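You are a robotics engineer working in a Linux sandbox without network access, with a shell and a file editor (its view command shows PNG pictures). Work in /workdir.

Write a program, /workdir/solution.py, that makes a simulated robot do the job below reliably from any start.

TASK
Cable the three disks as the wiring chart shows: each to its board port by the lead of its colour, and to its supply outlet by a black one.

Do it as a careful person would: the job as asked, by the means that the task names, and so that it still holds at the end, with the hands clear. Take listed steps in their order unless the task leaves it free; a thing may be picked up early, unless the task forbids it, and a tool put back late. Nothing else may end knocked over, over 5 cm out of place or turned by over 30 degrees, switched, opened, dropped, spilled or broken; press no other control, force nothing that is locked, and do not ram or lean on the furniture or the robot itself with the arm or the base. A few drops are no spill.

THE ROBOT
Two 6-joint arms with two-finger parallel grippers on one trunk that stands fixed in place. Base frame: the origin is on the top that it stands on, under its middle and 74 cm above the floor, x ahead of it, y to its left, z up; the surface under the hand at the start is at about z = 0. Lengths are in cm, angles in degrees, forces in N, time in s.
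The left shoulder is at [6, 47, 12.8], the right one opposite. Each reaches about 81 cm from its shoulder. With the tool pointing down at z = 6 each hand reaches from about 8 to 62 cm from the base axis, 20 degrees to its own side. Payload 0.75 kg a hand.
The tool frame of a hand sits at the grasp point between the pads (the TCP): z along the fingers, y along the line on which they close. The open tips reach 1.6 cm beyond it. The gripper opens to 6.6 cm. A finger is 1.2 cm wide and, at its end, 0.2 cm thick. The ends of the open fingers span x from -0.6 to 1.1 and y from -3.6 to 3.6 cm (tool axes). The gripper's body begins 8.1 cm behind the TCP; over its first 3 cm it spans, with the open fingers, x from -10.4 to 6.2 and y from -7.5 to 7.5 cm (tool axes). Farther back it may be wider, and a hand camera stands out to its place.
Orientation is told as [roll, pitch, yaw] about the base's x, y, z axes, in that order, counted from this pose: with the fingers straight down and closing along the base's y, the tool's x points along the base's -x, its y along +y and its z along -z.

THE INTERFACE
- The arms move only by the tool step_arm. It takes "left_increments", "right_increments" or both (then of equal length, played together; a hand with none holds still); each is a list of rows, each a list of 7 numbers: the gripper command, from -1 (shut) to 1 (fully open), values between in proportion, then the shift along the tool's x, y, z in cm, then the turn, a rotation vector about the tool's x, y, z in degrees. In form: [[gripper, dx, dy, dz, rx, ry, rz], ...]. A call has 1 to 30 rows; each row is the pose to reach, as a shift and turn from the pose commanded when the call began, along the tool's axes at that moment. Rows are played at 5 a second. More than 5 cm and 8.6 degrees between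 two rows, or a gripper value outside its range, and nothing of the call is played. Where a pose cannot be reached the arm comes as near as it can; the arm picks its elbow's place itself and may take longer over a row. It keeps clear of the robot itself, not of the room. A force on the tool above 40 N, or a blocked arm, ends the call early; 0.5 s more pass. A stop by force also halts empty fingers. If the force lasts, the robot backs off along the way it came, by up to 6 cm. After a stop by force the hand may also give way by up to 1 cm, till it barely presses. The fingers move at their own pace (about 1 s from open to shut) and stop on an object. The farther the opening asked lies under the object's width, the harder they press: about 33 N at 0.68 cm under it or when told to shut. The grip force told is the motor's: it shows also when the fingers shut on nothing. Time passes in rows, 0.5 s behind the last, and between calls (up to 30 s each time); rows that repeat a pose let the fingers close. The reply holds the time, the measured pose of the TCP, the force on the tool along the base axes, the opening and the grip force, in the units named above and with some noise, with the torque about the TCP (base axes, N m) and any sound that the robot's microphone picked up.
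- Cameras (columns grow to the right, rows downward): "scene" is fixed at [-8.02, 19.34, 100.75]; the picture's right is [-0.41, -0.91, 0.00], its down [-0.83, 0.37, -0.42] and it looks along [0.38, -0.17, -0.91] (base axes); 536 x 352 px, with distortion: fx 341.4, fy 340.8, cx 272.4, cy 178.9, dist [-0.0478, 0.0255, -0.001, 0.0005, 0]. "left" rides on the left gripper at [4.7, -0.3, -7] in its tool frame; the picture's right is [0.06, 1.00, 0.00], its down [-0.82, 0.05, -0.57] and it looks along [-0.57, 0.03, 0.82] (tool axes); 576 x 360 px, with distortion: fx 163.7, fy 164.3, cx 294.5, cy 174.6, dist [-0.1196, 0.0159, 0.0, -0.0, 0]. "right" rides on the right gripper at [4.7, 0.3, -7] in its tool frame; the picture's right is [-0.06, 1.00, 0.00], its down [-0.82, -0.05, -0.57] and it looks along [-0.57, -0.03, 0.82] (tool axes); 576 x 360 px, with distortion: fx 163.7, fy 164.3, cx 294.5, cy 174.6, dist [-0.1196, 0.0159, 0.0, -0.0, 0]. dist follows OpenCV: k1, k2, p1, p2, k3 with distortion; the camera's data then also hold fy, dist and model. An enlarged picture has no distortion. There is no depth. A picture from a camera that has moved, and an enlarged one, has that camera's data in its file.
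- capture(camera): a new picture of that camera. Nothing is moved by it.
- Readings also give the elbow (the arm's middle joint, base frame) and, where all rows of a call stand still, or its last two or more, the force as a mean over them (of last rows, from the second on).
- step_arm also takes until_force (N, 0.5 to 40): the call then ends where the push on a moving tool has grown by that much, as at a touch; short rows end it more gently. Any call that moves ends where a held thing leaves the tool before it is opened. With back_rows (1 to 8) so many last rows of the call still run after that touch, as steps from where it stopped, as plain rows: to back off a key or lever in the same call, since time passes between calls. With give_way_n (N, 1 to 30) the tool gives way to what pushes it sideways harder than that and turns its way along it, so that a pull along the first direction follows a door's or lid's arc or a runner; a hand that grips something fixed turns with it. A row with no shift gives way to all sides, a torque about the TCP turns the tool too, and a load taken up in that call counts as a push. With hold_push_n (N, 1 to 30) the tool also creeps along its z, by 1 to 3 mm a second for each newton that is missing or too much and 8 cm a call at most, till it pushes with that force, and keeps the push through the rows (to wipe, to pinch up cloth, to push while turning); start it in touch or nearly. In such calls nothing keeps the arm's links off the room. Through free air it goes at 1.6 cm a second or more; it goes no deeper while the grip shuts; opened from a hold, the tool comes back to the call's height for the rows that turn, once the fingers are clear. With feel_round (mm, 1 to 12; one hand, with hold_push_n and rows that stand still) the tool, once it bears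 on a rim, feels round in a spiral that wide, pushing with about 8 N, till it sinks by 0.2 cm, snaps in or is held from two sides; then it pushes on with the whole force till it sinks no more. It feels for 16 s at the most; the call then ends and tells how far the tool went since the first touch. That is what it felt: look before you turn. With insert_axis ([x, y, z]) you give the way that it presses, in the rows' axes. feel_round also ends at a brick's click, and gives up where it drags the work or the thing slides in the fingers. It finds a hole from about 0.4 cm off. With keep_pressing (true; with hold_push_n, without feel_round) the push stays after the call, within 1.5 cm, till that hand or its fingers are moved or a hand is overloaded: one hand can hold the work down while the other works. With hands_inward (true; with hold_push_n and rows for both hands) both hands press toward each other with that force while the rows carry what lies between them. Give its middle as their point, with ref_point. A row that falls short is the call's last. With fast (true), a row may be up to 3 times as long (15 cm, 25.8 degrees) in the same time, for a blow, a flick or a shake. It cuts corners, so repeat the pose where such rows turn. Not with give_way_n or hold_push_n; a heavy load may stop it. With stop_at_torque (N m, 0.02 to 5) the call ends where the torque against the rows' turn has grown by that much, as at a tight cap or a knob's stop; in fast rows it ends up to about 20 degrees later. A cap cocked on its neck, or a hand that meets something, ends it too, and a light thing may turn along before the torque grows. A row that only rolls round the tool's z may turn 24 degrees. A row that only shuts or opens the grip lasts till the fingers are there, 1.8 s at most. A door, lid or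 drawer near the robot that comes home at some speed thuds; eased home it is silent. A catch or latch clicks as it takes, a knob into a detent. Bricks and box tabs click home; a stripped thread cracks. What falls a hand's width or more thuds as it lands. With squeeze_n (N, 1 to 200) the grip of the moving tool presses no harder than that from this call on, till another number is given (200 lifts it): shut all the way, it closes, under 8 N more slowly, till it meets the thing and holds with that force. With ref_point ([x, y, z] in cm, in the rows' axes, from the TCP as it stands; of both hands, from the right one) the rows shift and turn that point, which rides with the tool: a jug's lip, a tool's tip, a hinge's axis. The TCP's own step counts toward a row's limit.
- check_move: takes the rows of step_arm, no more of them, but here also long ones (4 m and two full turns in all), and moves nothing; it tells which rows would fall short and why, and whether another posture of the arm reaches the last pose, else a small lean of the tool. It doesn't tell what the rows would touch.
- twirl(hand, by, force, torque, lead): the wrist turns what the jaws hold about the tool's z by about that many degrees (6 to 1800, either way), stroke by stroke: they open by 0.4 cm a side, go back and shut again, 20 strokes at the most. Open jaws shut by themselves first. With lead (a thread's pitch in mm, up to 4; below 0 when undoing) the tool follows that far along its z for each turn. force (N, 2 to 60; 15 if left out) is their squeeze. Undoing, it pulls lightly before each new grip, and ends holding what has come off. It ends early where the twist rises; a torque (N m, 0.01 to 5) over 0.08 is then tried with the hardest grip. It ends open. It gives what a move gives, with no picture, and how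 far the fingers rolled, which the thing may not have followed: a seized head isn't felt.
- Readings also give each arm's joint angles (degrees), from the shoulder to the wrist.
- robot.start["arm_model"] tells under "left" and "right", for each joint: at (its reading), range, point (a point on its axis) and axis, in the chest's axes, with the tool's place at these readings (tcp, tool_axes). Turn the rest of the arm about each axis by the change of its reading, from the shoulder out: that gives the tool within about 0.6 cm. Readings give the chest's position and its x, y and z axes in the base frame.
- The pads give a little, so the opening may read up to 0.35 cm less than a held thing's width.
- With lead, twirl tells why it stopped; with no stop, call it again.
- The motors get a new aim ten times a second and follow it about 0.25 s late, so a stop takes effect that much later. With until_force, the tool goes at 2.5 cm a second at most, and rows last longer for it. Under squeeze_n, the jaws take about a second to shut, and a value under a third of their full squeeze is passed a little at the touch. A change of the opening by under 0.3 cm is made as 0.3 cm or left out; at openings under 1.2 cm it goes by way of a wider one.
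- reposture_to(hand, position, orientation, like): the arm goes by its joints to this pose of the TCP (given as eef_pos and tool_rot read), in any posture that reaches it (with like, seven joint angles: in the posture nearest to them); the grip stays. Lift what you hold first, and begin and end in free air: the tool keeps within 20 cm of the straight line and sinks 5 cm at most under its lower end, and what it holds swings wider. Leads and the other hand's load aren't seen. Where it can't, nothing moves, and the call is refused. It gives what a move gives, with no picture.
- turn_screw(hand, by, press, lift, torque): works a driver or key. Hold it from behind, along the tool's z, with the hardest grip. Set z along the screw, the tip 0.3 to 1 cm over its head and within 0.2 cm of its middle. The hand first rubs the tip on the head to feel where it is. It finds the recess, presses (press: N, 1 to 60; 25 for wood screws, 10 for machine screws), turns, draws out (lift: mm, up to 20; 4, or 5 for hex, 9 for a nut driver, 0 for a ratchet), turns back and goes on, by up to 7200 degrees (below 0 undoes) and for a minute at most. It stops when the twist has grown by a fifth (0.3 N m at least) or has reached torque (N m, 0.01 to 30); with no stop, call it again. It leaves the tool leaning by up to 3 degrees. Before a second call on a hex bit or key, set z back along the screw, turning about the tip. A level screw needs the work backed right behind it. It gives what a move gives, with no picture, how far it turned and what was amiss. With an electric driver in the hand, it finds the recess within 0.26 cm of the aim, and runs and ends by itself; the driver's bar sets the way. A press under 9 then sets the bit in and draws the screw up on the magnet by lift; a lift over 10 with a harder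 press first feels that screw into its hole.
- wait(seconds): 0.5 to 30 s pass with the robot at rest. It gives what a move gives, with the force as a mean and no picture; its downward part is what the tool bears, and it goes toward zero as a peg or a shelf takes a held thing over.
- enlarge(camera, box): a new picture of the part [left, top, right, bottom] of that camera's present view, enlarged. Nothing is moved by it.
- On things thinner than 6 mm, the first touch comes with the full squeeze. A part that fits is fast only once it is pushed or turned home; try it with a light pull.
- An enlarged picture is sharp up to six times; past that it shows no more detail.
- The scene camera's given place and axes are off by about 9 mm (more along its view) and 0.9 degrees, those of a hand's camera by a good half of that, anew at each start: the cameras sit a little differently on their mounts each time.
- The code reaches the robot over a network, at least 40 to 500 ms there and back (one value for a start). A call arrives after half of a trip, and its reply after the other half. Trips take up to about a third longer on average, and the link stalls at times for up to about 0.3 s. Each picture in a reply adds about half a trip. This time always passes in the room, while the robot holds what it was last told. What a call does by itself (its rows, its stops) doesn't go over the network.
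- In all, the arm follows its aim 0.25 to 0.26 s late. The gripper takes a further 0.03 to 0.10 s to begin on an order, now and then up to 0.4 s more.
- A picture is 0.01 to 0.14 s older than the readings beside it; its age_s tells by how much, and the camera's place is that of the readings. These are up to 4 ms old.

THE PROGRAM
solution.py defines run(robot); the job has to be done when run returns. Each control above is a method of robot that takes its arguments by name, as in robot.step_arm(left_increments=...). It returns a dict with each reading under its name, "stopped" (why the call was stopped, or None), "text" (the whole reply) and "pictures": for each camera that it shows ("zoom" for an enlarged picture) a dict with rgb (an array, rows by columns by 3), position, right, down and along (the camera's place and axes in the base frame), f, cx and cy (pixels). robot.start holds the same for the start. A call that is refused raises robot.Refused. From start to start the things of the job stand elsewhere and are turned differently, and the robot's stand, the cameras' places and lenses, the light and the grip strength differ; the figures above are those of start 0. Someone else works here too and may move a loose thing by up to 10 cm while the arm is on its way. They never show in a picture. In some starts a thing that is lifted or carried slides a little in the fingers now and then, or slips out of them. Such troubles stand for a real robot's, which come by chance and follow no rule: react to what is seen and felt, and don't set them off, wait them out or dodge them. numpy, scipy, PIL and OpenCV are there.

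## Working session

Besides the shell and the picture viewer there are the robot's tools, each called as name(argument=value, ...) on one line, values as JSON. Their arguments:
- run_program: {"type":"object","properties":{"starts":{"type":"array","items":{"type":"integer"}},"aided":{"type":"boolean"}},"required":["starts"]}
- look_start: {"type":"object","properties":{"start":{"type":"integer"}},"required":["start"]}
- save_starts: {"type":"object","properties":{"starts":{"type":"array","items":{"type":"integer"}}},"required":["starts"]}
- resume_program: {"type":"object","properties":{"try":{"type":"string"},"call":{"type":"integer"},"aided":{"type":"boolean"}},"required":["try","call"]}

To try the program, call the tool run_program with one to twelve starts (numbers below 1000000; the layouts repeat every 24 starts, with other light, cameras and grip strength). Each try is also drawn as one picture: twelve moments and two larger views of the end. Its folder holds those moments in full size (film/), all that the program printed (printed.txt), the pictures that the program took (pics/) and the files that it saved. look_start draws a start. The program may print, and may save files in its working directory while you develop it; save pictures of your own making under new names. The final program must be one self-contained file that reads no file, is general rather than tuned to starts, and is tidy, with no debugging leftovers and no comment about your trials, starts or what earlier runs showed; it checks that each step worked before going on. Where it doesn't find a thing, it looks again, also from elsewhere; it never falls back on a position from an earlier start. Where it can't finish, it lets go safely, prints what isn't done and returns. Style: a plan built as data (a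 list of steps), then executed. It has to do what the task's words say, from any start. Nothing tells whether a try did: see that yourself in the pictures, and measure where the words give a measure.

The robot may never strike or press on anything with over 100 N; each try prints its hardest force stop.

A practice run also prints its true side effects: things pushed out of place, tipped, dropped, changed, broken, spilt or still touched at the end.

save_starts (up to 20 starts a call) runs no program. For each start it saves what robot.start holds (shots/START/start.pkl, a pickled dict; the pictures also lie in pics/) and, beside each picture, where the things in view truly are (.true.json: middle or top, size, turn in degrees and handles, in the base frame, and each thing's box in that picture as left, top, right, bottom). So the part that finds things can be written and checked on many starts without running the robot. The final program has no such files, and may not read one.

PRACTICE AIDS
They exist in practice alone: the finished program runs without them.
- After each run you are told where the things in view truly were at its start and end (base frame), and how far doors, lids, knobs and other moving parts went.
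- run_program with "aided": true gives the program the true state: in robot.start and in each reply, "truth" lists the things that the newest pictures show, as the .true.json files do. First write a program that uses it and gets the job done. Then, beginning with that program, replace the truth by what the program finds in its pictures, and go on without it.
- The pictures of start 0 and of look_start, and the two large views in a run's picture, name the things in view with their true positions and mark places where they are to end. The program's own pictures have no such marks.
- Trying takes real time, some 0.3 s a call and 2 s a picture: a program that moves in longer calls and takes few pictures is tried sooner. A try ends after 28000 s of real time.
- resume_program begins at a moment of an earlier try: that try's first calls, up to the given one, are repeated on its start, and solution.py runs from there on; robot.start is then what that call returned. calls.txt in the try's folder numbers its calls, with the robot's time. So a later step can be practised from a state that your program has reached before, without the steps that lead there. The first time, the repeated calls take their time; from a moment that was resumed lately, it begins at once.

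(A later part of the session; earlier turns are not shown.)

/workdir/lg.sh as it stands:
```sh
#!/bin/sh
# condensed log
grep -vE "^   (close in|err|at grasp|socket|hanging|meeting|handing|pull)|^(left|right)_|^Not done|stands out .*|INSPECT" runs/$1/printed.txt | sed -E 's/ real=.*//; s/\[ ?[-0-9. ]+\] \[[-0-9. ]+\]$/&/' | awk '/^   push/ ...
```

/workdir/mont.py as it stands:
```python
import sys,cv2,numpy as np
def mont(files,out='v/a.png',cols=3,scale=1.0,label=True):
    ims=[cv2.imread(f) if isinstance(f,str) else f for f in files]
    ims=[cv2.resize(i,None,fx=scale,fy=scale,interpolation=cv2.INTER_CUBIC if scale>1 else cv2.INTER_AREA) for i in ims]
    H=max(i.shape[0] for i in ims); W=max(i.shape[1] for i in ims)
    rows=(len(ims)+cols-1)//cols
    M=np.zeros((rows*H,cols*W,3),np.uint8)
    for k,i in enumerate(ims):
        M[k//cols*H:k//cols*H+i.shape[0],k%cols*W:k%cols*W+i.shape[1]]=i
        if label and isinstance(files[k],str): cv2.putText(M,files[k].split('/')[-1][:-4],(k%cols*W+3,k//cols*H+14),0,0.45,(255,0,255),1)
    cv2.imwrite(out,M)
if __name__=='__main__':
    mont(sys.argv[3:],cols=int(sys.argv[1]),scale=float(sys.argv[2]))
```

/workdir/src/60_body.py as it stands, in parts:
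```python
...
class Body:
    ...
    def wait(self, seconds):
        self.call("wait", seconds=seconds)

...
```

```bash
cd /workdir && cat src/75_taking.py
```

```text
# ---------------------------------------------------------------- taking hold of a lead

SLANT = 50 * DEG  # between the fingers and a plug that they hold
HELD_SPREAD = (0.3, 0.2, 0.3, 3 * DEG, 4 * DEG, 2 * DEG)
CLOSE_SPREAD = (0.5, 0.5, 0.5, 5 * DEG, 3 * DEG, 4 * DEG)
HANDED_SPREAD = (0.25, 0.25, 0.25, 2 * DEG, 3 * DEG, 2 * DEG)
HALF_TURN = pose(rotation=rot_z(math.pi))
PADS = np.array([0, 0, -NOSE - 1.3])  # where the pads bear on a plug that they hold


def gripping(slant=SLANT, depth=0.25, turned=False, back=NOSE + 1.15):
    """The hand's pose in the frame of a plug, with the pads on its narrow sides."""
    R = rot_y(-slant) @ rot_z(math.pi * turned)
    return pose(np.array([-depth, 0, -back]) - R[:, 2] * TIP, R)


GRIPS = {"held": gripping(), "pinched": gripping(165 * DEG, 0.0, True, 0.55)}


def squared(place):
    """The pose in the hand of a plug at this place, once the pads have centred it."""
    return pose(apply(place, PADS) * (1, 0, 1), axes(place[:3, 2] * (1, 0, 1), (0, place[1, 1], 0))) @ pose(-PADS)


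def upright(middle, azimuth):
    """The pose of a plug with its nose down, for a hand that points toward the azimuth."""
    return pose(middle, pointing(azimuth, 0)) @ inverse(MIDDLE)


def backed(hand, distance):
    return hand @ pose((0, 0, -distance))


def raised(T, height):
    return shifted(T, UP * height)


def around(place, half):
    return apply(place @ MIDDLE, cube((0, 0, 0), half))


def reach(arm, hand):
    """The joint angles for a pose of the hand that is close by."""
    path = arm.track([hand], slack=0)
    if path is None:
        raise Trouble(f"the {arm.side} arm can't reach")
    return path[-1]


def straight_to(arm, hand, start):
    """Joint angles along a straight line from the pose start to the pose hand, or None."""
    paths = (arm.track([start], angles) for angles in arm.postures(hand))
    return next((path[::-1] for path in paths if path is not None), None)


def approach(arm, hand):
    """Joint angles along which the fingers come straight on to a pose, from as far back as they can; or None."""
    paths = (straight_to(arm, hand, backed(hand, distance)) for distance in (7, 4.5))
    return next((path for path in paths if path is not None), None)


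def ease(angles):
    """0 for postures well away from a straight elbow and a straight wrist, below 0 near them."""
    angles = np.atleast_2d(angles) / DEG
    return min(angles[:, 2].min() - 45, 0) / 8 + min(np.abs(angles[:, 4]).min() - 20, 0) / 10


def check_grip(arm, kind, state):
    """Feel that the fingers have shut on a plug's narrow sides."""
    if not (kind.nose_width if state == "pinched" else kind.width) - 0.33 < arm.width < kind.width + 0.1:
        raise Trouble(f"the {arm.side} hand has no good hold of the plug")


def check_hold(body, end):
    """See that the plug is in the fingers, and where."""
    arm = end.arm
    check_grip(arm, end.kind, end.state)
    picture = body.look(arm, around(end.plug, (0.6, 2.2, 2.3)))
    place, share = refit_plug(picture, end.colour, end.kind, end.plug, HELD_SPREAD, 0.9)
    note("hold", arm.width, share, difference(end.plug, place) / U6)
    if share < 0.4:
        raise Trouble(f"the plug isn't where the {arm.side} hand should have it")
    end.become(end.state, arm, inverse(arm.hand) @ place)


def at_rest(body, arm, end, place, spread, error):
    """The pose of a plug within error of place, once two sightings agree; else the mean of several."""
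    seen = [place]
    while len(seen) < 7:
        picture = body.look(arm, around(seen[-1], (0.6, 1.8 + error, 1.8 + error)))
        place, share = refit_plug(picture, end.colour, end.looks, seen[-1], spread, error)
        note("close in", share, difference(seen[-1], place) / U6)
        if share < 0.4:
            raise Trouble("the plug isn't where it was")
        if np.linalg.norm(middle_of(place) - middle_of(seen[-1])) < 0.25:
            return place
        seen.append(place)
        error = max(error, 1.2)
        body.wait(0.7)
    return shifted(place, np.mean([middle_of(T) for T in seen[1:]], 0) - middle_of(place))


def close_in(body, arm, end, place, grip, spread):
    """Bring the open fingers to a plug, looking again on the way, and shut them. Returns its pose."""
    path = approach(arm, place @ grip)
    if path is None:
        raise Trouble(f"the {arm.side} arm can't reach the plug")
    body.travel({arm: path[0]})
    for distance, error in ((2.0, 1.5), (0.0, 0.9)):
        place = at_rest(body, arm, end, place, spread, error)
        body.nudge(arm, backed(place @ grip, distance))
    note("at grasp", difference(place @ grip, arm.hand) / U6)
    body.grip(arm, 0)
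    return place


def withdraw(body, arm, opening):
    """Open the fingers and draw the hand back, as far as that goes."""
    body.grip(arm, opening)
    arm.load, hand = np.zeros(3), arm.hand_at(arm.aim)
    ways = [[backed(hand, first), raised(backed(hand, last), up)] for first, last, up in ((3, 6, 3), (3, 5, 0), (1, 2, 3), (1, 2.5, 0))]
    body.glide(arm, *next((way for way in ways if arm.track(way, slack=0.3) is not None), ways[0]), speed=2.0)


def lift(body, end):
    """Raise a plug straight up, as far as that goes, till the other end is off the table."""
    arm, plug = end.arm, end.arm.hand_at(end.arm.aim) @ end.place
    inward = unit((arm.chain.shoulder - plug[:3, 3]) * (1, 1, 0))
    for height, shift, tilt in itertools.product((40, 32, 24, 16, 10, 5), (0, 8, -8, 16), (50, 25, 0)):
        high = pose(plug[:3, 3] + inward * shift * height / 40 + UP * height, plug[:3, :3] @ rot_y(tilt * height / 40 * DEG))
        hands = [T @ inverse(end.place) for T in (raised(plug, 4), high)]
        path = arm.track(hands, slack=0.5)
        if path is not None:
            clear = body.room.clearance({arm: path})
            if (clear[3:] > min(clear[3] - 0.3, 1.5)).all():
                return body.glide(arm, *hands, speed=2.0)
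    raise Trouble(f"the {arm.side} arm can't lift the lead")


def pick(body, lead, end, arm, plug, grip, state):
    """Pick a plug off the table, and lift it till the other one hangs."""
    rest(body, body.other(arm))
    nearest = sorted((other for other in body.plugs if other.colour == plug.colour),
                     key=lambda other: gap(other.place, plug.place)[0])
    body.plugs = [other for other in body.plugs if not any(other is near for near in nearest[:2])]
    arm.opening = end.kind.width + 1.4
    place = close_in(body, arm, end, plug.place, grip, LYING_SPREAD)
    end.become(state, arm, squared(inverse(arm.hand) @ place))
    lead.other(end).become("hanging")
    check_hold(body, end)
    lift(body, end)


def dangling(body, end):
    """Joint angles, best first, in which a hand points down over the table, high enough for its lead to hang."""
    room, arm, found = body.room, end.arm, []
    for x, y, turn in itertools.product((-17, -21, -25), (6, 12, 18, 24), (0, -30, 30)):
        point = np.array([apply(room.tray, (x, 0, 0))[0], -arm.chain.sign * y, CABLE + 8])
        for angles in arm.postures(pose(point, pointing(turn * DEG - outward(arm), 8 * DEG)))[:1]:
            margin = min(room.distances(point * (1, 1, 0.2), True) - 6, point[0] - TABLE_EDGE - 10, 2)
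            found.append((margin + ease(angles) - np.abs(angles - arm.aim).sum() / 2, angles))
    return room.best_first(found)[:5]


def holding_up(end, point, azimuth):
    """Joint angles in which a hand holds its plug nose up, so that the other one hangs at a point and faces the azimuth."""
    for tilt in np.array([30, 5, -20, 50, -45]) * DEG:
        top = pose(point + UP * (CABLE + 1.1 + 4.5 * math.cos(tilt)) - heading(azimuth) * 8.8 * math.sin(tilt),
                   pointing(azimuth, tilt - math.pi))
        for way in (top, top @ HALF_TURN):
            for angles in end.arm.postures(way @ inverse(end.place)):
                if end.unwound({end.arm: angles[None]}, point)[0] > 0:
                    return angles
    return None


def meeting_places(body, end):
    """Joint angles, best first, in which a hand lets the other end of its lead hang before the other
    hand, each with the pose that this plug should then have."""
    room, holder, taker, found = body.room, end.arm, body.other(end.arm), []
    for x, y, z, turn in itertools.product((-17, -21, -25), (0, 6, 12, 18, -8), (11, 17), (0, -20, 20, -40, 40)):
        point = np.array([apply(room.tray, (x, 0, 0))[0], holder.chain.sign * y, z])
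        azimuth = outward(holder) + turn * DEG
        holds = holding_up(end, point, azimuth)
        takes = [taker.postures(upright(point, azimuth + k * DEG) @ GRIPS["held"]) for k in (-25, 0, 25)]
        if holds is not None and all(takes):
            takes = np.array([postures[0] for postures in takes])
            margin = min(room.clearance({taker: takes}, True).min(), room.distances(point) - 4,
                         room.apart({holder: holds, taker: takes}).min() - 3)
            backdrop = room.backdrop(point + UP - heading(azimuth) * 0.6, point) if end.colour == "black" else 9
            merit = ease(takes) + ease(holds) + min(margin, 4) + min(backdrop, 9) / 3
            found.append((merit - abs(turn) / 40 - abs(y - 6) / 30 - z / 15, (holds, upright(point, azimuth))))
    return room.best_first(found)


def dangle(body, lead, end, choices):
    """Take the hand with this end to one of choices, pairs of its joint angles and of the pose that the other end gets."""
    reached = body.travel(*({end.arm: angles} for angles, _ in choices[:5]))[end.arm]
    lead.other(end).become("hanging", None, next(place for angles, place in choices if angles is reached))
    note("meeting", middle_of(lead.other(end).place), yaw_of(lead.other(end).place) / DEG, reached / DEG)
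    body.wait(2)


def hang(body, lead, end):
    """Hold one end up so that the other hangs still before the other hand."""
    rest(body, body.other(end.arm))
    if end.plug[2, 2] < -0.5:
        body.travel(*({end.arm: angles} for angles in dangling(body, end)))
    dangle(body, lead, end, meeting_places(body, end))


def find_hanging(body, end, arm):
    """Find a plug that hangs, from views with plain table behind it."""
    room, middle, azimuth = body.room, middle_of(end.place), yaw_of(end.place) + math.pi
    views, pictures, best = [], [], (0.0, None)
    for turn, pitch in itertools.product(range(-80, 81, 20), (0, 12, 25, 38, 50)):
        hand = arm.watching(middle, azimuth + turn * DEG, pitch * DEG, 23)
        angles, eye = body.free_posture(arm, [hand], 0.0), (hand @ arm.mount)[:3, 3]
        if angles is not None:
            backdrop = room.backdrop(eye, middle) if end.colour == "black" else 9
            views.append((min(backdrop, 9) - abs(turn) / 20 - abs(pitch - 36) / 15, (angles, unit(eye - middle))))
    for angles, direction in room.best_first(views):
        if len(pictures) == 5 or best[0] > 0.4:
            break
        if all(direction @ unit(picture.camera[:3, 3] - middle) < math.cos(24 * DEG) for picture in pictures):
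            body.travel({arm: angles})
            pictures.append(body.look(arm, cube(middle, 4.5)))
            for earlier in pictures[-3:-1]:
                found = hanging_plug([earlier, pictures[-1]], end.colour, end.kind, end.place, 6.0)
                note("hanging", found[0], middle_of(found[1]) - middle, found[1][:3, 2], wrap(yaw_of(found[1]) - azimuth, math.pi) / DEG)
                best = max(best, found, key=lambda fit: fit[0])
    if best[0] < 0.3:
        raise Trouble("the hanging plug is nowhere to be seen")
    return best[1]


def access(body, arm, place):
    """How well a hand gets at a plug that hangs: above 0 where it does."""
    path = approach(arm, place @ GRIPS["held"])
    return -9 if path is None else min(body.room.clearance({arm: path}).min() - 1.5, ease(path) + 1.6)


def find_in_reach(body, lead, end, arm):
    """Hang a plug before a hand and find it; if it faces an awkward way, turn it."""
    upper = lead.other(end)
    hang(body, lead, upper)
    for _ in range(3):
        place, found = find_hanging(body, end, arm), []
        if access(body, arm, place) > 0:
            return place
        rest(body, arm)
        for turn, point in itertools.product(range(-75, 76, 15), grid(middle_of(end.place) + UP, (0, 5, 3), 5)):
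            about = pose(point, rot_z(turn * DEG)) @ pose(-middle_of(place))
            for angles in upper.arm.postures(about @ upper.arm.hand_at(upper.arm.aim))[:1]:
                merit = 3 * access(body, arm, about @ place) + ease(angles) - np.abs(angles - upper.arm.aim).sum() / 3
                found.append((merit, (angles, about @ place)))
        dangle(body, lead, upper, body.room.best_first(found))
    raise Trouble(f"the {arm.side} arm can't get at the hanging plug")


def turn_over(body, lead, end, arm):
    """Turn a plug from nose up to nose down, pointing at the other hand so that no cable winds round the fingers."""
    target, found = lead.other(end).anchor({})[0], []
    for pitch, turn, distance in itertools.product((50, 65, 35), (0, -20, 20, -40, 40), (12, 10)):
        hand = backed(pose(target, pointing(turn * DEG - outward(arm), pitch * DEG)), distance)
        for before in arm.postures(hand @ HALF_TURN)[:1]:
            for after in arm.postures(hand, before):
                margin = body.room.margins({arm: np.linspace(before, after, 9)}).min()
                found.append((min(margin, 1) - abs(turn) / 60 - np.abs(after).sum() / 9, (before, after)))
    if not found:
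        raise Trouble(f"the {arm.side} arm can't turn its plug over")
    for angles in body.room.best_first(found)[0]:
        body.travel({arm: angles})


def take(body, lead, end, arm):
    """Take a plug that hangs from the other hand by the whole lead."""
    place = find_in_reach(body, lead, end, arm)
    arm.opening = end.kind.width + 2.6
    place = close_in(body, arm, end, place, GRIPS["held"], CLOSE_SPREAD)
    end.become("held", arm, squared(inverse(arm.hand) @ place))
    check_hold(body, end)


def handing_postures(body, lead, end, arm, grip):
    """Joint angles, best first, in which a hand offers its plug to the other one."""
    room, giver, other, found = body.room, end.arm, lead.other(end), []
    if other.state == "seated":
        places = itertools.product((-2, -6, -10), other.socket[1, 3] + np.arange(-12, 13, 6), (17, 22, 27))
    else:
        places = itertools.product((-17, -22), np.arange(-12, 13, 6) - room.tray[1, 3], (34, 39))
    for place, turn, tilt in itertools.product(places, range(-75, 76, 25), (-15, 10, 35, 60, 85)):
        azimuth = turn * DEG + outward(giver if end.state == "pinched" else arm)
        plug = pose(apply(room.tray, place), lying(azimuth) @ rot_y(tilt * DEG))
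        gives, takes = giver.postures(plug @ inverse(end.place)), arm.postures(plug @ grip)
        if gives and takes and all(each.track([backed(each.hand_at(angles), 5)], angles) is not None
                                   for each, angles in ((giver, gives[0]), (arm, takes[0]))):
            goals = {giver: gives[0], arm: takes[0]}
            margin = min(room.clearance(goals)[0] - 2.5, room.clearance(goals, True)[0], lead.slack({giver: gives[0][None]})[0])
            backdrop = room.backdrop((plug @ grip @ arm.mount)[:3, 3], middle_of(plug))
            merit = ease(gives[0]) + ease(takes[0]) + 2 * min(margin, 2) + min(backdrop, 6) / 3
            found.append((merit - np.abs(gives[0] - giver.aim).sum() / 6, gives[0]))
    return room.best_first(found)


def hand_over(body, lead, end, arm, state):
    """Take a plug out of the other hand's fingers, which then let go."""
    giver = end.arm
    rest(body, arm)
    body.travel(*({giver: angles} for angles in handing_postures(body, lead, end, arm, GRIPS[state])[:5]))
    check_hold(body, end)
    note("handing", middle_of(end.plug), end.plug[:3, 2], giver.aim / DEG)
    arm.opening = end.kind.width + 1.6
    place = close_in(body, arm, end, end.plug, GRIPS[state], HANDED_SPREAD)
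    note("against giver", difference(end.plug, place) / U6, arm.width)
    check_grip(arm, end.kind, state)
    end.become(state, arm, squared(inverse(arm.hand) @ place))
    withdraw(body, giver, end.kind.width + 1.6)
    check_hold(body, end)
    rest(body, giver)


def let_go(body, lead, end, arm):
    """Let go of one end, so that it hangs from the other hand or from the other end's socket."""
    keeper, room, found = lead.other(end), body.room, []
    if keeper.arm:
        for (angles, place), height in itertools.product(meeting_places(body, keeper)[:12], (6, 10, 14)):
            for posture in arm.postures(raised(place, height) @ GRIPS["held"])[:1]:
                margin = room.margins({keeper.arm: angles[None], arm: posture[None]}).min()
                found.append((min(margin, 1) - height / 10 + ease(posture) + ease(angles), {keeper.arm: angles, arm: posture}))
        body.travel(*room.best_first(found)[:4])
    end.become("hanging" if keeper.arm else "loose")
    withdraw(body, arm, OPEN if keeper.arm else end.kind.width + 1.5)
    rest(body, arm)
```

```bash
cd /workdir && cat src/80_plugging.py src/90_plan.py src/95_job.py
```

```text
# ---------------------------------------------------------------- plugging in

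FORCES = (4, 13, 21, 28, 33)  # newtons
SPOTS = ((0, 0), (-0.1, 0), (0.1, 0), (-0.2, 0), (0.2, 0), (0, 0.08), (0, -0.08), (-0.12, 0.06), (-0.12, -0.06))
PLAY = np.array([0.35, 0.7, 0.4, 0.5, 0.6, 0.4]) * DEG  # a joint that has turned so far has taken up its friction
RIM = 0.6  # a plug on a socket's rim stands out by about this much
HOME = 0.22  # a plug that stands out by more than this isn't home


def way_in(room, arm, end, place):
    """Joint angles from above a socket down to where a plug at this place in the hand is home, or None."""
    hand = room.tray @ end.socket @ inverse(place)
    path = straight_to(arm, hand, raised(hand, NOSE + 5))
    return path if path is not None and room.clearance({arm: path[-1]}, opening=3.0)[0] > 0.1 else None


def well_held(end):
    """Whether a plug sits in the fingers so that it can be pushed home."""
    tip = apply(inverse(end.place), (0, 0, TIP))
    return abs(tip[0]) < 0.75 and -LENGTH < tip[2] < -NOSE - 0.5 and 30 * DEG < end.slant < 72 * DEG


def waiting_postures(room, lead, end, arm, path):
    """Joint angles, best first, in which a hand keeps its end of a lead close by while the other
    arm goes along path."""
    waiter, anchor, found = end.arm, lead.other(end).anchor({arm: path[-1]})[0], []
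    for x, y, z, turn in itertools.product((0, -5, -10), (10, 13, 16, 19), (0, 5, 10), (0, 35, 70)):
        point = anchor + room.tray[:3, :3] @ (x, -waiter.chain.sign * y, z)
        R = pointing(waiter.chain.sign * (90 - turn) * DEG, (80 if end.state == "pinched" else 50) * DEG)
        for angles in waiter.postures(pose(point - R @ apply(end.place, (0, 0, -LENGTH - STUB)), R))[:1]:
            paths = {arm: path[[0, -1]], waiter: np.array([angles] * 2)}
            margin = min(room.apart(paths).min() - 2.5, room.clearance({waiter: angles})[0] - 2, lead.slack(paths).min())
            if margin > -1:
                merit = 2 * min(margin, 1.5) + min(room.clearance({waiter: angles}, True)[0], 1) / 3 + ease(angles)
                found.append((merit - np.abs(angles - waiter.aim).sum() / 2, angles))
    return room.best_first(found)


def sight_socket(body, arm, end, plug):
    """The pose that a plug would have when home, as the hand's camera tells it."""
    tray = body.room.tray
    picture = body.look(arm, apply(tray @ end.socket, cube((-3, 0, 0), (3, 9, 4))))
    picture.cover(around(plug, (0.6, end.kind.width / 2 + 0.1, 1.6)))
    seen, share = fit_shape(TRAY, [(picture, picture.camera)], tray, np.array([0.3] * 3 + [0.6 * DEG] * 3),
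                            (9, 7, 5, 4, 3, 2, 2))
    picture.e.update(tray=seen)
    note("socket", share, difference(tray @ end.socket, seen @ end.socket) / U6)
    if share < 0.35:
        raise Trouble(f"{end.name} can't be seen")
    return seen @ end.socket


def line_up(body, arm, end):
    """Look at a plug just over its socket, and at that. Returns the pose that it will have when home."""
    body.nudge(arm, raised(body.room.tray @ end.socket, RIM + 1.3) @ inverse(end.place))
    check_hold(body, end)
    if not well_held(end):
        raise Trouble("the plug has slid in the fingers")
    return sight_socket(body, arm, end, end.plug)


def set_down(body, arm, end, socket):
    """Lower a plug's nose onto a socket.

    The joints come from the same side each time, so the hand misses alike, which is made up for."""
    def angles_for(plug):
        return reach(arm, inverse(arm.miss) @ plug @ inverse(end.place))

    over = raised(socket, RIM + 0.55)
    side = np.where(angles_for(over) - angles_for(socket) > -0.02 * DEG, PLAY, -PLAY)
    for _ in range(4):
        high, hand = angles_for(over), arm.hand_at(arm.aim)
        start = reach(arm, raised(hand, max(arm.hand_at(high)[2, 3] - hand[2, 3], 0)))
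        body.play({arm: [start] + [high + side * k for k in (1, 1, 0.6, 0.25, 0)]}, hold=1)
        arm.miss = arm.hand @ inverse(arm.hand_at(arm.aim))
        note("err", difference(over, end.plug) / U6)
        if np.linalg.norm(difference(over, end.plug)[:2]) < 0.04:
            break
    body.play({arm: np.linspace(arm.aim, angles_for(raised(socket, RIM - 0.25)), 4)[1:]})


def press(body, arm, end, force):
    """Push a plug down with a force, the hand keeping its place."""
    strain = arm.strain_for(end.place[:3, 3], -UP * force)
    body.play({arm: [arm.aim] * 3}, 2, np.linspace(arm.strain, strain, 4)[1:])


def push(body, arm, end, socket):
    """Push a plug harder and harder while it goes in. Tells whether it has got past the rim."""
    out = math.inf
    for force in FORCES:
        stopped = not attempt(press, body, arm, end, force)
        note("push", force, difference(socket, end.plug) / U6, arm.force)
        before, out = out, -difference(socket, end.plug)[2]
        if stopped or (before - out < 0.04 and (out > RIM - 0.15 or force > 25)):
            break
    return out < RIM - 0.15


def draw_out(body, arm, end, socket):
    """Pull a plug up, harder and harder, till it is clear of its socket."""
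    out = -difference(socket, end.plug)[2]
    body.glide(arm, raised(arm.hand_at(arm.aim), max(RIM + 0.6 - out, 0.5)), speed=0.6)
    for force in (8, 16, 24, 31):
        note("pull", force, difference(socket, end.plug) / U6, arm.force)
        if -difference(socket, end.plug)[2] > RIM + 0.15:
            return
        press(body, arm, end, -force)
    if -difference(socket, end.plug)[2] < RIM + 0.15:
        raise Trouble(f"the plug doesn't come out of {end.name}")


def standing_out(body, arm, end, socket):
    """By how much a plug stands out of its socket, as the hand's camera sees it; infinite if it doesn't show there."""
    picture, kind = body.look(arm, around(socket, (0.6, 3.2, 3.2))), end.kind.sunk()
    place, share = refit_plug(picture, end.colour, kind, end.plug, HELD_SPREAD, 0.6)
    picture.cover(around(place, (0.6, kind.width / 2 + 0.1, 1.5)))
    tray, seen = fit_shape(TRAY, [(picture, picture.camera)], socket @ inverse(end.socket),
                           np.array([0.1] * 3 + [0.1 * DEG] * 3), (9, 7, 5, 3, 2))
    eye, shoulder = apply(inverse(tray @ end.socket), [picture.camera[:3, 3], apply(place, (kind.thickness / 2, 0, -NOSE))])
    shoulder += (eye - shoulder) * (kind.thickness / 2 - shoulder[0]) / (eye - shoulder)[0]
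    picture.e.update(tray=tray, socket=end.socket, given=socket)
    note("stands out", share, seen, shoulder + (0, 0, NOSE), difference(end.plug, place) / U6, difference(socket, tray @ end.socket)[:3])
    return -shoulder[2] - NOSE if share > 0.4 and abs(shoulder[1]) < 0.2 else math.inf


def insert(body, arm, end):
    """Try spot after spot on a socket till the plug goes home. Returns its pose then."""
    entered = False
    for count, spot in enumerate(SPOTS):
        if count % 3 == 0 or entered:
            socket = line_up(body, arm, end)
        note("spot", spot)
        set_down(body, arm, end, socket @ pose((*spot, 0)))
        entered = push(body, arm, end, socket)
        if standing_out(body, arm, end, socket) < HOME and entered:
            press(body, arm, end, 1)
            return socket
        if entered:
            draw_out(body, arm, end, socket)
    draw_out(body, arm, end, socket)
    raise Trouble(f"the plug doesn't go into {end.name}")


def plug_in(body, lead, end, arm):
    """Put a plug into its socket and let go; the other hand follows if it has the other end."""
    room, other = body.room, lead.other(end)
    path = way_in(room, arm, end, end.place)
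    if path is None:
        end.state = "lifted"
        raise Trouble(f"the {arm.side} arm can't reach {end.name}")
    if other.arm:
        for each in lead.ends:
            if each.state == "held" and each.plug[2, 2] > 0.3:
                turn_over(body, lead, each, each.arm)
        path = way_in(room, arm, end, end.place)
        body.travel(*({arm: path[0], other.arm: angles} for angles in waiting_postures(room, lead, other, arm, path)[:5]))
    else:
        body.travel({arm: path[0]})
    end.become("seated", None, insert(body, arm, end))
    withdraw(body, arm, end.kind.width + 0.6)
    room.wiring += lead.arch() * lead.fitted
    rest(body, arm)


def unplug(body, lead, end, arm):
    """Pull a plug out of its socket again, so that the other end hangs from it."""
    rest(body, body.other(arm))
    arm.opening = end.kind.width + 1.0
    place = close_in(body, arm, end, end.place, GRIPS["held"], HANDED_SPREAD)
    check_grip(arm, end.kind, "held")
    end.become("held", arm, inverse(arm.hand) @ place)
    if lead.other(end).state == "loose":
        lead.other(end).become("hanging")
    draw_out(body, arm, end, place)
    body.glide(arm, raised(arm.hand_at(arm.aim), 10))
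    check_hold(body, end)


# ---------------------------------------------------------------- the plan

Step = collections.namedtuple("Step", "action end arm details", defaults=((),))
# Ways to grip a plug on the table: the fingers' slant, and whether the camera is turned toward the cable.
TABLE_GRIPS = ((50, False), (58, False), (68, False), (46, False), (75, False), (90, False), (90, True), (112, True), (130, True))


def ways_to_pick(body, lead):
    """The steps that pick up one of the plugs seen, each with its cost. A plug gripped askew turns on the table."""
    room = body.room
    for plug, arm, (slant, turned), skew in itertools.product(body.plugs, body.arms, TABLE_GRIPS, (0, 16, -16)):
        ends = [end for end in lead.ends if (end.colour, end.kind) == (plug.colour, plug.kind)]
        square = gripping(slant * DEG, plug.kind.thickness / 2 - 0.07 - 0.52 * abs(math.cos(slant * DEG)), turned)
        grip = pose(PADS, rot((skew * DEG, 0, 0))) @ pose(-PADS) @ square
        path = approach(arm, plug.place @ grip) if ends else None
        if path is None or arm.track([raised(plug.place @ grip, 5)], path[-1]) is None:
            continue
        centres, radii = spheres(arm, path, plug.kind.width + 1.4)
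        margin = (room.distances(centres, True) - radii).min()
        if margin > 0.5 and (centres[..., 2] - radii).min() > -0.4:
            cost = 5 + abs(slant - 50) / 40 + abs(skew) / 10 - ease(path) - min(margin, 3) / 2 - 3 * min(plug.score, 0.6)
            for end in ends:
                usable = not turned and slant < 70 and way_in(room, arm, end, inverse(square)) is not None
                yield room.random.normal(cost, 0.2 * room.doubt), Step(pick, end, arm, (plug, grip, "held" if usable else "lifted"))


def plan_lead(body, lead):
    """The cheapest list of steps that gets both ends of a lead from where they are into their sockets."""
    paths = {(arm, end): way_in(body.room, arm, end, inverse(GRIPS["held"])) for arm in body.arms for end in lead.ends}

    def moves(states):
        """Each step that can come next, with its cost and the new states of the ends that it changes."""
        free = [arm for arm in body.arms if all(arm is not holder for _, holder in states.values())]
        if all(state == "lying" for state, _ in states.values()):
            for cost, step in ways_to_pick(body, lead):
                yield cost, step, {step.end: (step.details[2], step.arm), lead.other(step.end): ("hanging", None)}
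        for end, (state, arm) in states.items():
            other = states[lead.other(end)][0]
            for taker in free:
                if state == "hanging":
                    yield 2, Step(take, end, taker), {end: ("held", taker)}
                if state == "pinched":
                    yield 2, Step(hand_over, end, taker, ("held",)), {end: ("held", taker)}
                if state == "held" or (state == "lifted" and end.arm is arm and 0 < end.slant < 85 * DEG):
                    yield 3, Step(hand_over, end, taker, ("pinched",)), {end: ("pinched", taker)}
                if state == "seated" and other == "loose" and paths[taker, end] is not None:
                    yield (2 - 3 * ease(paths[taker, end]), Step(unplug, end, taker),
                           {end: ("held", taker), lead.other(end): ("hanging", None)})
            if arm and other in ("held", "lifted", "pinched"):
                yield 3, Step(let_go, end, arm), {end: ("hanging", None)}
            if arm and other == "seated":
                yield 12, Step(let_go, end, arm), {end: ("loose", None)}
            if state == "held" and other in ("held", "pinched", "seated") and paths[arm, end] is not None:
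                cost = 1 - 3 * ease(paths[arm, end]) + 6 * (other != "seated" and end is lead.ends[1])
                yield cost, Step(plug_in, end, arm), {end: ("seated", None)}

    open_plans, visited = [(0.0, {end: (end.state, end.arm) for end in lead.ends}, [])], []
    while open_plans:
        open_plans.sort(key=lambda plan: -plan[0])
        total, states, steps = open_plans.pop()
        if all(state == "seated" for state, _ in states.values()):
            return steps
        if states not in visited:
            visited.append(states)
            open_plans += [(total + cost + 0.7 * lead.failures[step[:3]], {**states, **changes}, steps + [step])
                           for cost, step, changes in moves(states)]
    raise Trouble("there is no way to fit it")


# ---------------------------------------------------------------- the job

TRIES = 6
# Disks and kinds of lead, in the order in which standing cables are least in the hands' way.
ORDER = ((2, "data"), (2, "power"), (3, "data"), (1, "power"), (1, "data"), (3, "power"))


def free_hand(body, arm):
    """Open a hand that has nothing to hold, and take it out of the way."""
    if arm.opening < OPEN:
        attempt(withdraw, body, arm, max(arm.opening, arm.width + 1.0))
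    attempt(rest, body, arm)


def take_stock(body, lead):
    """Find out what the hands still hold after a trouble."""
    body.wait(1)
    for end in lead.ends:
        if end.arm and not any(attempt(check_hold, body, end) for _ in range(2)):
            end.become("hanging")
        elif end.state == "held" and not well_held(end):
            end.state = "lifted"
    for end in lead.ends:
        other = lead.other(end)
        if not (end.arm or end.state == "seated"):
            end.become("hanging" if other.arm else "loose" if other.state == "seated" else "lying")
    for arm in body.arms:
        if all(end.arm is not arm for end in lead.ends):
            free_hand(body, arm)


def put_down(body, lead):
    """Lay down whatever the hands hold of a lead."""
    for end in lead.ends:
        arm = end.arm
        if arm and lead.other(end).state != "hanging":
            attempt(let_go, body, lead, end, arm)
        elif arm and attempt(body.travel, *({arm: angles} for angles in dangling(body, end))):
            attempt(body.glide, arm, raised(arm.hand_at(arm.aim), 6 - arm.hand[2, 3]))
        if end.arm:
            end.become("lying")
            free_hand(body, arm)


def fit_lead(body, key):
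    """Get both ends of a lead into their sockets, planning anew after each trouble."""
    room, lead, step = body.room, body.leads[key], None
    if lead.fitted:
        return
    room.lead, room.wiring = lead, [box for other in body.leads.values() if other.fitted for box in other.arch()]
    for room.doubt in range(TRIES):
        try:
            if room.doubt and all(end.state == "lying" for end in lead.ends):
                scan_table(body, lead.colour, (0, 35, -35)[(room.doubt - 1) % 3])
            for step in plan_lead(body, lead):
                note(step.action.__name__.upper(), step.arm.side, step.end.name, len(LOG), clock()); TAG[0] = step.action.__name__
                step.action(body, lead, step.end, step.arm, *step.details)
            break
        except Trouble as trouble:
            print(f"{lead.name}: {trouble}")
            if step:
                lead.failures[step[:3]] += 1
            take_stock(body, lead)
    put_down(body, lead)
    room.lead, room.doubt = None, 0


def inspect(body):
    """Look at each plug that was put in, to see that it is still home."""
    room = body.room
    ends = [end for lead in body.leads.values() for end in lead.ends if end.state == "seated"]
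    TAG[0] = "inspect"
    for arm in body.arms:
        rest(body, body.other(arm))
        for end in sorted(ends, key=lambda end: end.socket[0, 3]):
            if (end.socket[1, 3] > 0) == (arm is body.left):
                for turn in (15, 40):
                    if watch(body, arm, middle_of(end.place), yaw_of(room.tray) + arm.chain.sign * turn * DEG, 52 * DEG, 22):
                        note("INSPECT", end.name, len(LOG), standing_out(body, arm, end, room.tray @ end.socket))


def survey(body):
    """Find the tray, correct the arms' models, read the chart and look for the leads."""
    rest(body, *body.arms)
    locate_tray(body)
    for arm in (body.right, body.left):
        learn_arm(body, arm)
    body.leads = leads_for(body.room, study_chart(body))
    scan_table(body)


def clear_hands(body):
    for arm in body.arms:
        free_hand(body, arm)


JOB = [(survey,), *((fit_lead, key) for key in ORDER), (inspect,), (clear_hands,)]


def run(robot):
    body = Body(robot)
    for action, *arguments in JOB:
        if not any(attempt(action, body, *arguments) for _ in range(3)) and not body.leads:
            print("No lead is fitted.")
            return
    for lead in body.leads.values():
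        if not lead.fitted:
            print(f"Not done: {lead.name}.")
```

```bash
cd /workdir && ls runs/ runs/025_start4 runs/025_start4/film; ./lg.sh 025_start4
```

```text
runs/:
002_start1
004_start0
005_start0
006_start0
007_start0
008_start0
009_start0
011_start0
012_start0
012_start2
012_start7
013_start3
014_start3
015_start0
015_start2
015_start7
016_start0
017_start10
017_start11
017_start12
017_start14
017_start16
017_start17
017_start21
017_start5
017_start8
017_start9
018_start0
019_start0
020_start0
021_start0
022_start0
022_start5
023_start0
023_start9
024_start0
024_start12
024_start5
024_start9
025_start1
025_start12
025_start2
025_start3
025_start4
025_start6
025_start7
025_start8

runs/025_start4:
calls.txt
film
film.png
log.pkl
pics
printed.txt
solution.py

runs/025_start4/film:
00_0s.png
01_26s.png
02_45s.png
03_76s.png
04_106s.png
05_141s.png
06_171s.png
07_214s.png
08_268s.png
09_339s.png
10_399s.png
11_491s.png

 SCAN t=126
 TRAY [36.78 0.38 0.03] -1.37
 PICK left board port 2 28 t=126
 hold 1.48 0.99 [0.02 0.01 0.02 0.07 0.58 0.02]
 TAKE right the data socket of disk 2 31 t=151
 hold 1.48 0.98 [ 0.06 0. -0.06 0.1 -2.4 0.46]
 PLUG_IN right the data socket of disk 2 40 t=205
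 hold 1.48 0.95 [-0.05 -0.02 0.02 0.22 -0.56 -0.02]
 spot (0, 0) p4:0.02,-0.07,-0.88 p13:0.,-0.08,-0.56 p21:0.01,-0.06,-0.42 p28:0.02,-0.05,-0.37 SOUND ['heard: snap'] 244.8 p33:0.05,-0.05,-0.05
 PLUG_IN left board port 2 43 t=260
 hold 1.48 1.0 [ 0. -0.01 -0.01 0.16 -4.35 0.09]
 spot (0, 0) p4:-0.06,-0.01,-0.52 p13:-0.04,-0.,-0.36 p21:-0.04,-0.01,-0.31 SOUND ['heard: snap'] 284.0 p28:-0.02,0.03,-0.01 p33:-0.03,0.03,-0.01
 PICK right supply outlet 2 46 t=301
 hold 1.48 1.0 [-0.05 -0. -0.06 -0.18 -0.19 0.04]
 TAKE left the power socket of disk 2 50 t=322
 hold 2.39 0.81 [-0.03 -0.02 0.02 0.81 -1.44 0.61]
 PLUG_IN left the power socket of disk 2 55 t=352
 hold 2.39 0.82 [-0.02 -0. 0. -0.01 -0.87 0.26]
 spot (0, 0) p4:-0.06,-0.02,-0.67 p13:-0.06,0.,-0.55 p21:-0.06,0.02,-0.45 SOUND ['heard: snap'] 391.3
 ASTRAY t: 391.3
press: stopped in row 5 (left hand): the force on the tool passed its limit at 40 N (the readings are from after the stop); the commanded pose is now the measured one p28:-0.06,0.03,-0.13
 ASTRAY t: 399.1
r [('left', array([ 63. , 32.1, 59. , 118.6, -54.9, -96.2]), array([ 47.49, 14.51, 71.3 , 84.62, -15.54, -65.28])), ('right', array([ 45.5, -13.1, 115.5, 15.1, 27.5, -23.8]), array([ 45.54, -13
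the black lead from the power socket of disk 2 to supply outlet 2: stopped in row 10 (left hand): the force on the tool passed its limit at 40 N (the readings are from after the stop); the commanded p
 hold 1.48 0.94 [-0.09 0. 0.03 0.03 -3.53 0.2 ]
 ASTRAY t: 405.7
r [('left', array([ 66.6, 27.1, 62.6, 117.7, -57.1, -96.3]), array([ 48.71, 8.46, 76. , 78.16, -10.23, -60.37])), ('right', array([ 45.5, -13.1, 115.4, 15.1, 27.6, -23.8]), array([ 45.48, -13
rest: stopped in row 4 (left hand): the force on the tool passed its limit at 40 N (the readings are from after the stop); the commanded pose is now the measured one
 PLUG_IN right supply outlet 2 59 t=406
 hold 1.48 0.89 [ 0.01 -0. 0.01 -0.11 0.75 0.28]
 spot (0, 0) p4:-0.19,-0.01,-0.6 p13:-0.2,-0.,-0.43 p21:-0.2,-0.,-0.39 p28:-0.19,-0.01,-0.29 SOUND ['heard: snap'] 431.2 p33:-0.15,-0.01,-0.04
END t=491
```

View /workdir/start0/pics/000_scene.png

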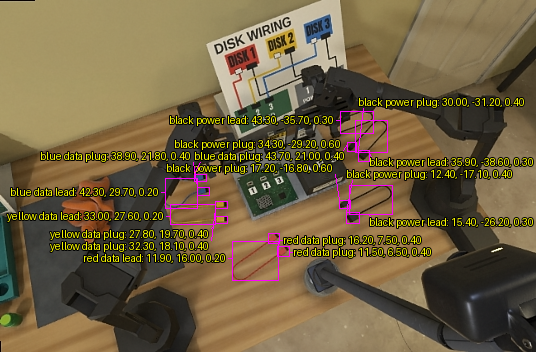

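View /workdir/runs/025_start4/film.png

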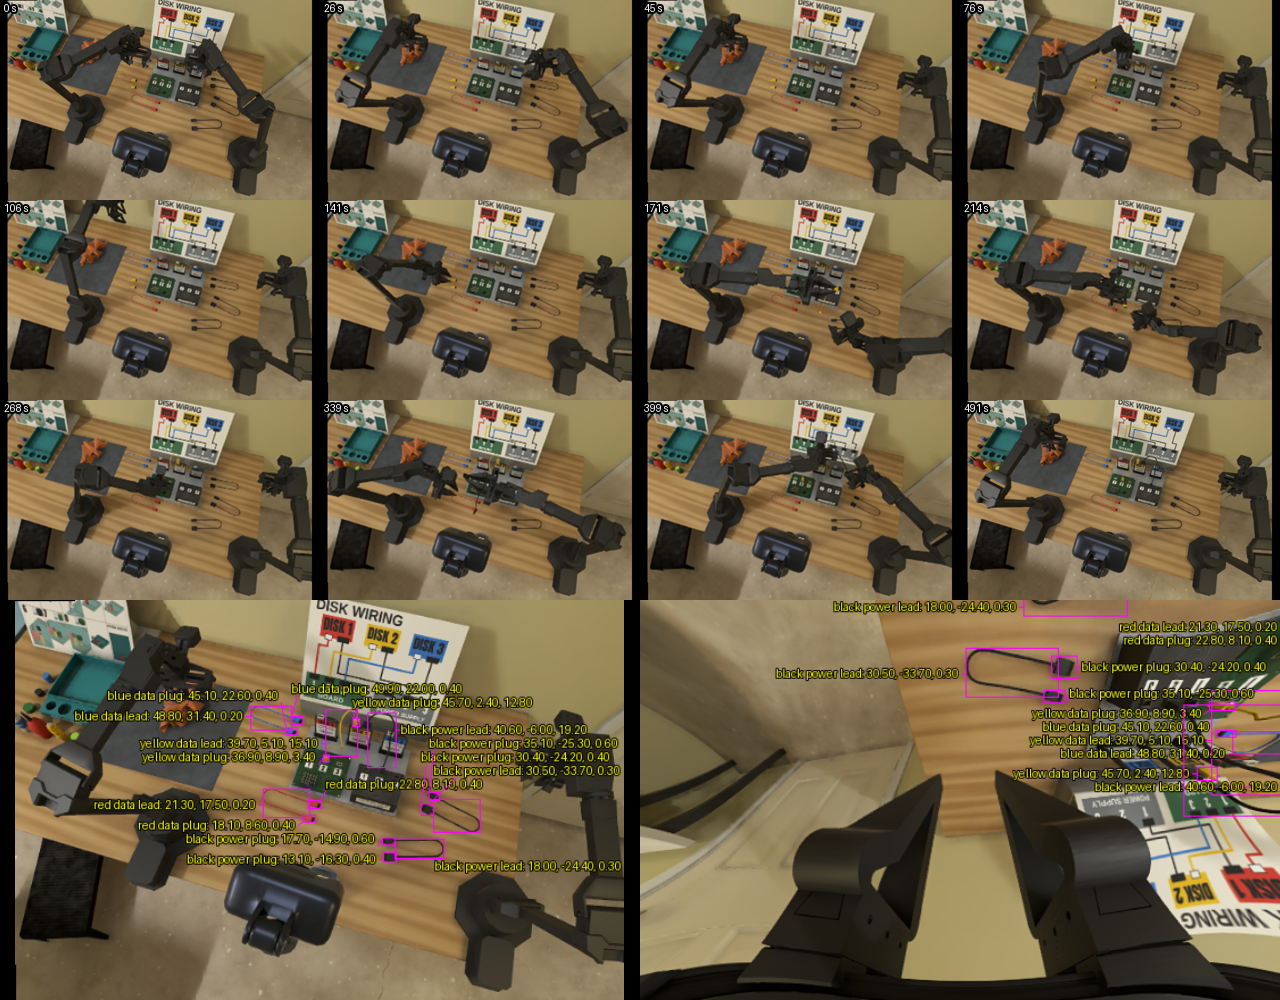

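```bash
cd /workdir && cat vw.py; sed -n 170,215p runs/025_start4/calls.txt | cut -c1-200; cat sim.py
```

```text
from dev import *
d=sys.argv[1]; n=int(d.split('start')[1]); o,body,pics=load_log(d,n)
def items(p):
    e=p.e; K={'data':DATA,'wide':WIDE,'thick':THICK}
    return ([(K[e['kind']],inverse(p.camera)@e['place'])] if 'kind' in e else [])+([(TRAY,inverse(p.camera)@e['tray'])] if 'tray' in e else [])
if len(sys.argv)==2: print(' | '.join(f'{i} {p.tag} {p.side[0]}' for i,p in enumerate(pics)))
else:
    ids=eval(sys.argv[2]); sc=float(sys.argv[3]) if len(sys.argv)>3 else 0.7
    mont([lab(cv2.resize(overlay(pics[i],items(pics[i]),1.0,0.7),None,fx=sc,fy=sc,interpolation=cv2.INTER_AREA),f'{i} {pics[i].tag} {pics[i].side[0]}') for i in ids],cols=int(1620//(576*sc)))
170 372.0 s reposture_to
171 372.8 s reposture_to
172 373.8 s reposture_to
173 374.6 s reposture_to
174 377.8 s step_arm
175 379.4 s step_arm
176 379.4 s enlarge
177 379.9 s enlarge
178 382.0 s step_arm
179 383.9 s step_arm
180 385.1 s step_arm
181 386.7 s step_arm
182 388.3 s step_arm
183 389.8 s step_arm
184 391.3 s step_arm
185 391.4 s enlarge
186 393.3 s step_arm
187 394.7 s step_arm
188 396.6 s step_arm
189 399.1 s step_arm
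190 400.7 s wait
191 400.7 s enlarge
192 402.3 s step_arm
193 404.3 s step_arm
194 405.7 s step_arm
195 410.1 s step_arm
196 410.9 s reposture_to
197 411.6 s reposture_to
198 413.6 s step_arm
199 413.7 s enlarge
200 414.1 s enlarge
201 416.2 s step_arm
202 418.2 s step_arm
203 420.2 s step_arm
204 422.1 s step_arm
205 423.3 s step_arm
206 424.9 s step_arm
207 426.5 s step_arm
208 428.0 s step_arm
209 429.6 s step_arm
210 431.2 s step_arm
211 431.2 s enlarge
212 433.1 s step_arm
213 434.3 s step_arm
214 436.3 s step_arm
215 440.9 s step_arm
import dev
from dev import *
import traceback
G=dev.__dict__; G['note']=lambda *a:None; G['U6']=np.ones(6); rng=np.random.default_rng(1)
class Pic:
    e={}
    def __init__(s,c): s.camera=c
ROWS=[0]; SING=[0]
def play(self,paths,hold=0,strains=None):
    ROWS[0]+=len(next(iter(paths.values()))); SING[0]+=np.any([np.abs(np.array(r)[:,4])<STRAIGHT_WRIST for r in paths.values()],axis=0).sum()
    for arm,rows in paths.items():
        arm.told=arm.joints=rows[-1]-arm.offsets; arm.reading=arm.command=arm.chain.tool(arm.told)
        if arm.opening>0: arm.width=arm.opening
def grip(self,arm,opening,**o): arm.opening=opening; arm.width=opening or 1.48
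Body.play=play; Body.grip=grip; Body.wait=lambda s,t:None; Body.look=lambda s,arm,*a,**k:Pic(arm.hand@arm.mount); Body.reposture=lambda s,a,q:None; G['check_grip']=lambda *a:None
G['check_hold']=lambda b,e:None
G['refit_plug']=lambda p,c,k,g,s,e:(g,0.9)
HID={}
def hanging(pics,colour,kind,guess,reach):
    end=[e for e in BODY.room.lead.ends if e.state=='hanging'][0]; holder=BODY.room.lead.other(end).arm; key=id(end.place)
    if key not in HID: HID[key]=(end.place,inverse(holder.hand)@pose(rng.normal(0,1.5,3))@end.place@motion(np.r_[0,0,0,rng.normal(0,8,2)*DEG,rng.normal(0,20)*DEG]))
    return 0.7,holder.hand@HID[key][1]
G['hanging_plug']=hanging
G['sight_socket']=lambda body,arm,end,plug: body.room.tray@end.socket
G['push']=lambda *a:True
G['standing_out']=lambda *a:0.0
_way=Room.way
def way(self,goals):
    t=time.time(); r=_way(self,goals)
    if DBG and (r is None or time.time()-t>3):
        paths={a:np.linspace(a.aim,q,9) for a,q in goals.items()}
        print('   way',r is not None,round(time.time()-t,1),[(a.side,(a.aim/DEG).round(),(q/DEG).round()) for a,q in goals.items()]); print(self.margins(paths).round(1))
    return r
Room.way=way; DBG=len(sys.argv)>2 and sys.argv[2]=='d'
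def layout(n):
    f='layouts.pkl'; D=pickle.load(open(f,'rb')) if glob.glob(f) else {}
    return D[n]
def simulate(n,order=ORDER,verbose=False):
    global BODY
    tray,chart,plugs=layout(n); body=BODY=Body(FakeRobot(n)); room=body.room; room.tray,room.chart=tray,chart
    body.plugs=[Sighting(s,c,{'data':DATA,'wide':WIDE,'thick':THICK}[k],T) for s,c,k,T in plugs]
    PL=list(body.plugs)
    for arm in body.arms: play(body,{arm:REST[None]})
    leads=leads_for(room,{1:('red',1,1),2:('yellow',2,2),3:('blue',3,3)}); t0=time.time(); ROWS[0]=SING[0]=0; out=[]
    for k in order:
        body.plugs=list(PL); lead=room.lead=leads[k]; s=f'{lead.colour[:3]}{k[0]}:'
        try:
            for step in plan_lead(body,lead):
                s+=f' {step.action.__name__[:4]}-{step.arm.side[0]}{lead.ends.index(step.end)}'; t=time.time()
                step.action(body,lead,step.end,step.arm,*step.details)
                if time.time()-t>4: s+=f'[{time.time()-t:.0f}s]'
        except Trouble as e:
            s+=f' !!{e} @'+'/'.join(f.name for f in traceback.extract_tb(e.__traceback__)[1:])
            for arm in body.arms: arm.opening=OPEN; arm.load=np.zeros(3); play(body,{arm:REST[None]})
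        out.append(s); PL=list(body.plugs) if sum(p.colour=='black' for p in body.plugs)>=2 or k[1]=='data' else PL
    print(n,tray[:2,3],f'{time.time()-t0:.0f}s rows',ROWS[0],'singular',SING[0]); print('   '+'\n   '.join(s for s in out if verbose or '!!' in s or '[' in s))
if __name__=='__main__':
    for n in eval(sys.argv[1]): simulate(n,verbose=len(sys.argv)>2)
```

```bash
cd /workdir && cat dev.py | head -70; cat > solution.py <<'E'
import numpy as np
def run(robot):
    for c in ('scene','left','right'):
        robot.capture(camera=c)
    robot.enlarge(camera='scene',box=[200,60,400,192])
    r=robot.wait(seconds=0.5); print(r['text'])
E
```

```text
import glob,pickle,json,sys,time
exec(''.join(open(f).read() for f in sorted(glob.glob('/workdir/src/[0-9][0-9]_*.py'))))
from mont import mont
np.set_printoptions(precision=2,suppress=True,linewidth=200)
def campose(c): return pose(c['position'],Rotation.from_matrix(np.array([c['right'],c['down'],c['along']]).T).as_matrix())
def readpose(o,side): return pose(o[side+'_eef_pos'],Rotation.from_euler('xyz',o[side+'_tool_rot'],degrees=True).as_matrix()@np.diag([-1.,1,-1]))
def loadpic(f):
    c=json.load(open(f[:-4]+'.json')); c['rgb']=cv2.imread(f)[...,::-1].copy(); return Picture(c,campose(c))
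def overlay(pic,items,k=1.0,gamma=0.6):
    im=cv2.resize(((pic.rgb[...,::-1]/255.)**gamma*255).astype(np.uint8),None,fx=k,fy=k,interpolation=cv2.INTER_CUBIC)
    for j,(shape,place) in enumerate(items):
        for u,v in ((shape.marks(pic,place,3)[1]+0.5)*k-0.5).round().astype(int): im[v,u]=[(255,0,255),(255,255,0),(0,255,0)][j%3]
    return im
class FakeRobot:
    def __init__(s,n): s.start=pickle.load(open(f'/workdir/shots/{n%24}/start.pkl','rb'))
def load_survey(d,n):
    o=pickle.load(open(d+'/survey.pkl','rb')); body=Body(FakeRobot(n)); body.room.tray=o['tray']; pics=[]
    for a in body.arms:
        m=o['arms'][a.side]; a.offsets,a.bend,a.mount,a.given_mount=m['offsets'],m['bend'],m['mount'],m['given']
    for e in o['log']:
        a=getattr(body,e['side']); p=Picture(e['data'],a.truly(e['reading'],e['joints'])@a.mount); p.tag=e['tag']; p.side=e['side']; p.e=e
        p.covered=np.unpackbits(e['covered'])[:p.covered.size].reshape(p.covered.shape); pics.append(p)
    return o,body,pics
def covshow(im,p):
    k=im.shape[0]/p.covered.shape[0]; c,_=cv2.findContours(p.covered.copy(),cv2.RETR_LIST,cv2.CHAIN_APPROX_SIMPLE); cv2.drawContours(im,[(x*k).astype(np.int32) for x in c],-1,(255,255,0),1); return im
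def load_log(d,n,name='log.pkl'):
    o=pickle.load(open(d+'/'+name,'rb')); body=Body(FakeRobot(n)); body.room.tray=o['tray']; pics=[]
    for a in body.arms:
        m=o['arms'][a.side]; a.offsets,a.bend,a.mount,a.given_mount=m['offsets'],m['bend'],m['mount'],m['given']
    for e in o['log']:
        e['data'].setdefault('rgb',cv2.imdecode(e['data']['png'],1) if 'png' in e['data'] else None); p=Picture(e['data'],e['camera']); p.tag=e['tag']; p.side=e['side']; p.e=e
        p.covered=np.unpackbits(e['covered'])[:p.covered.size].reshape(p.covered.shape); pics.append(p)
    return o,body,pics
def lab(im,t): cv2.putText(im,str(t),(3,14),0,0.5,(255,0,255),1); return im
```

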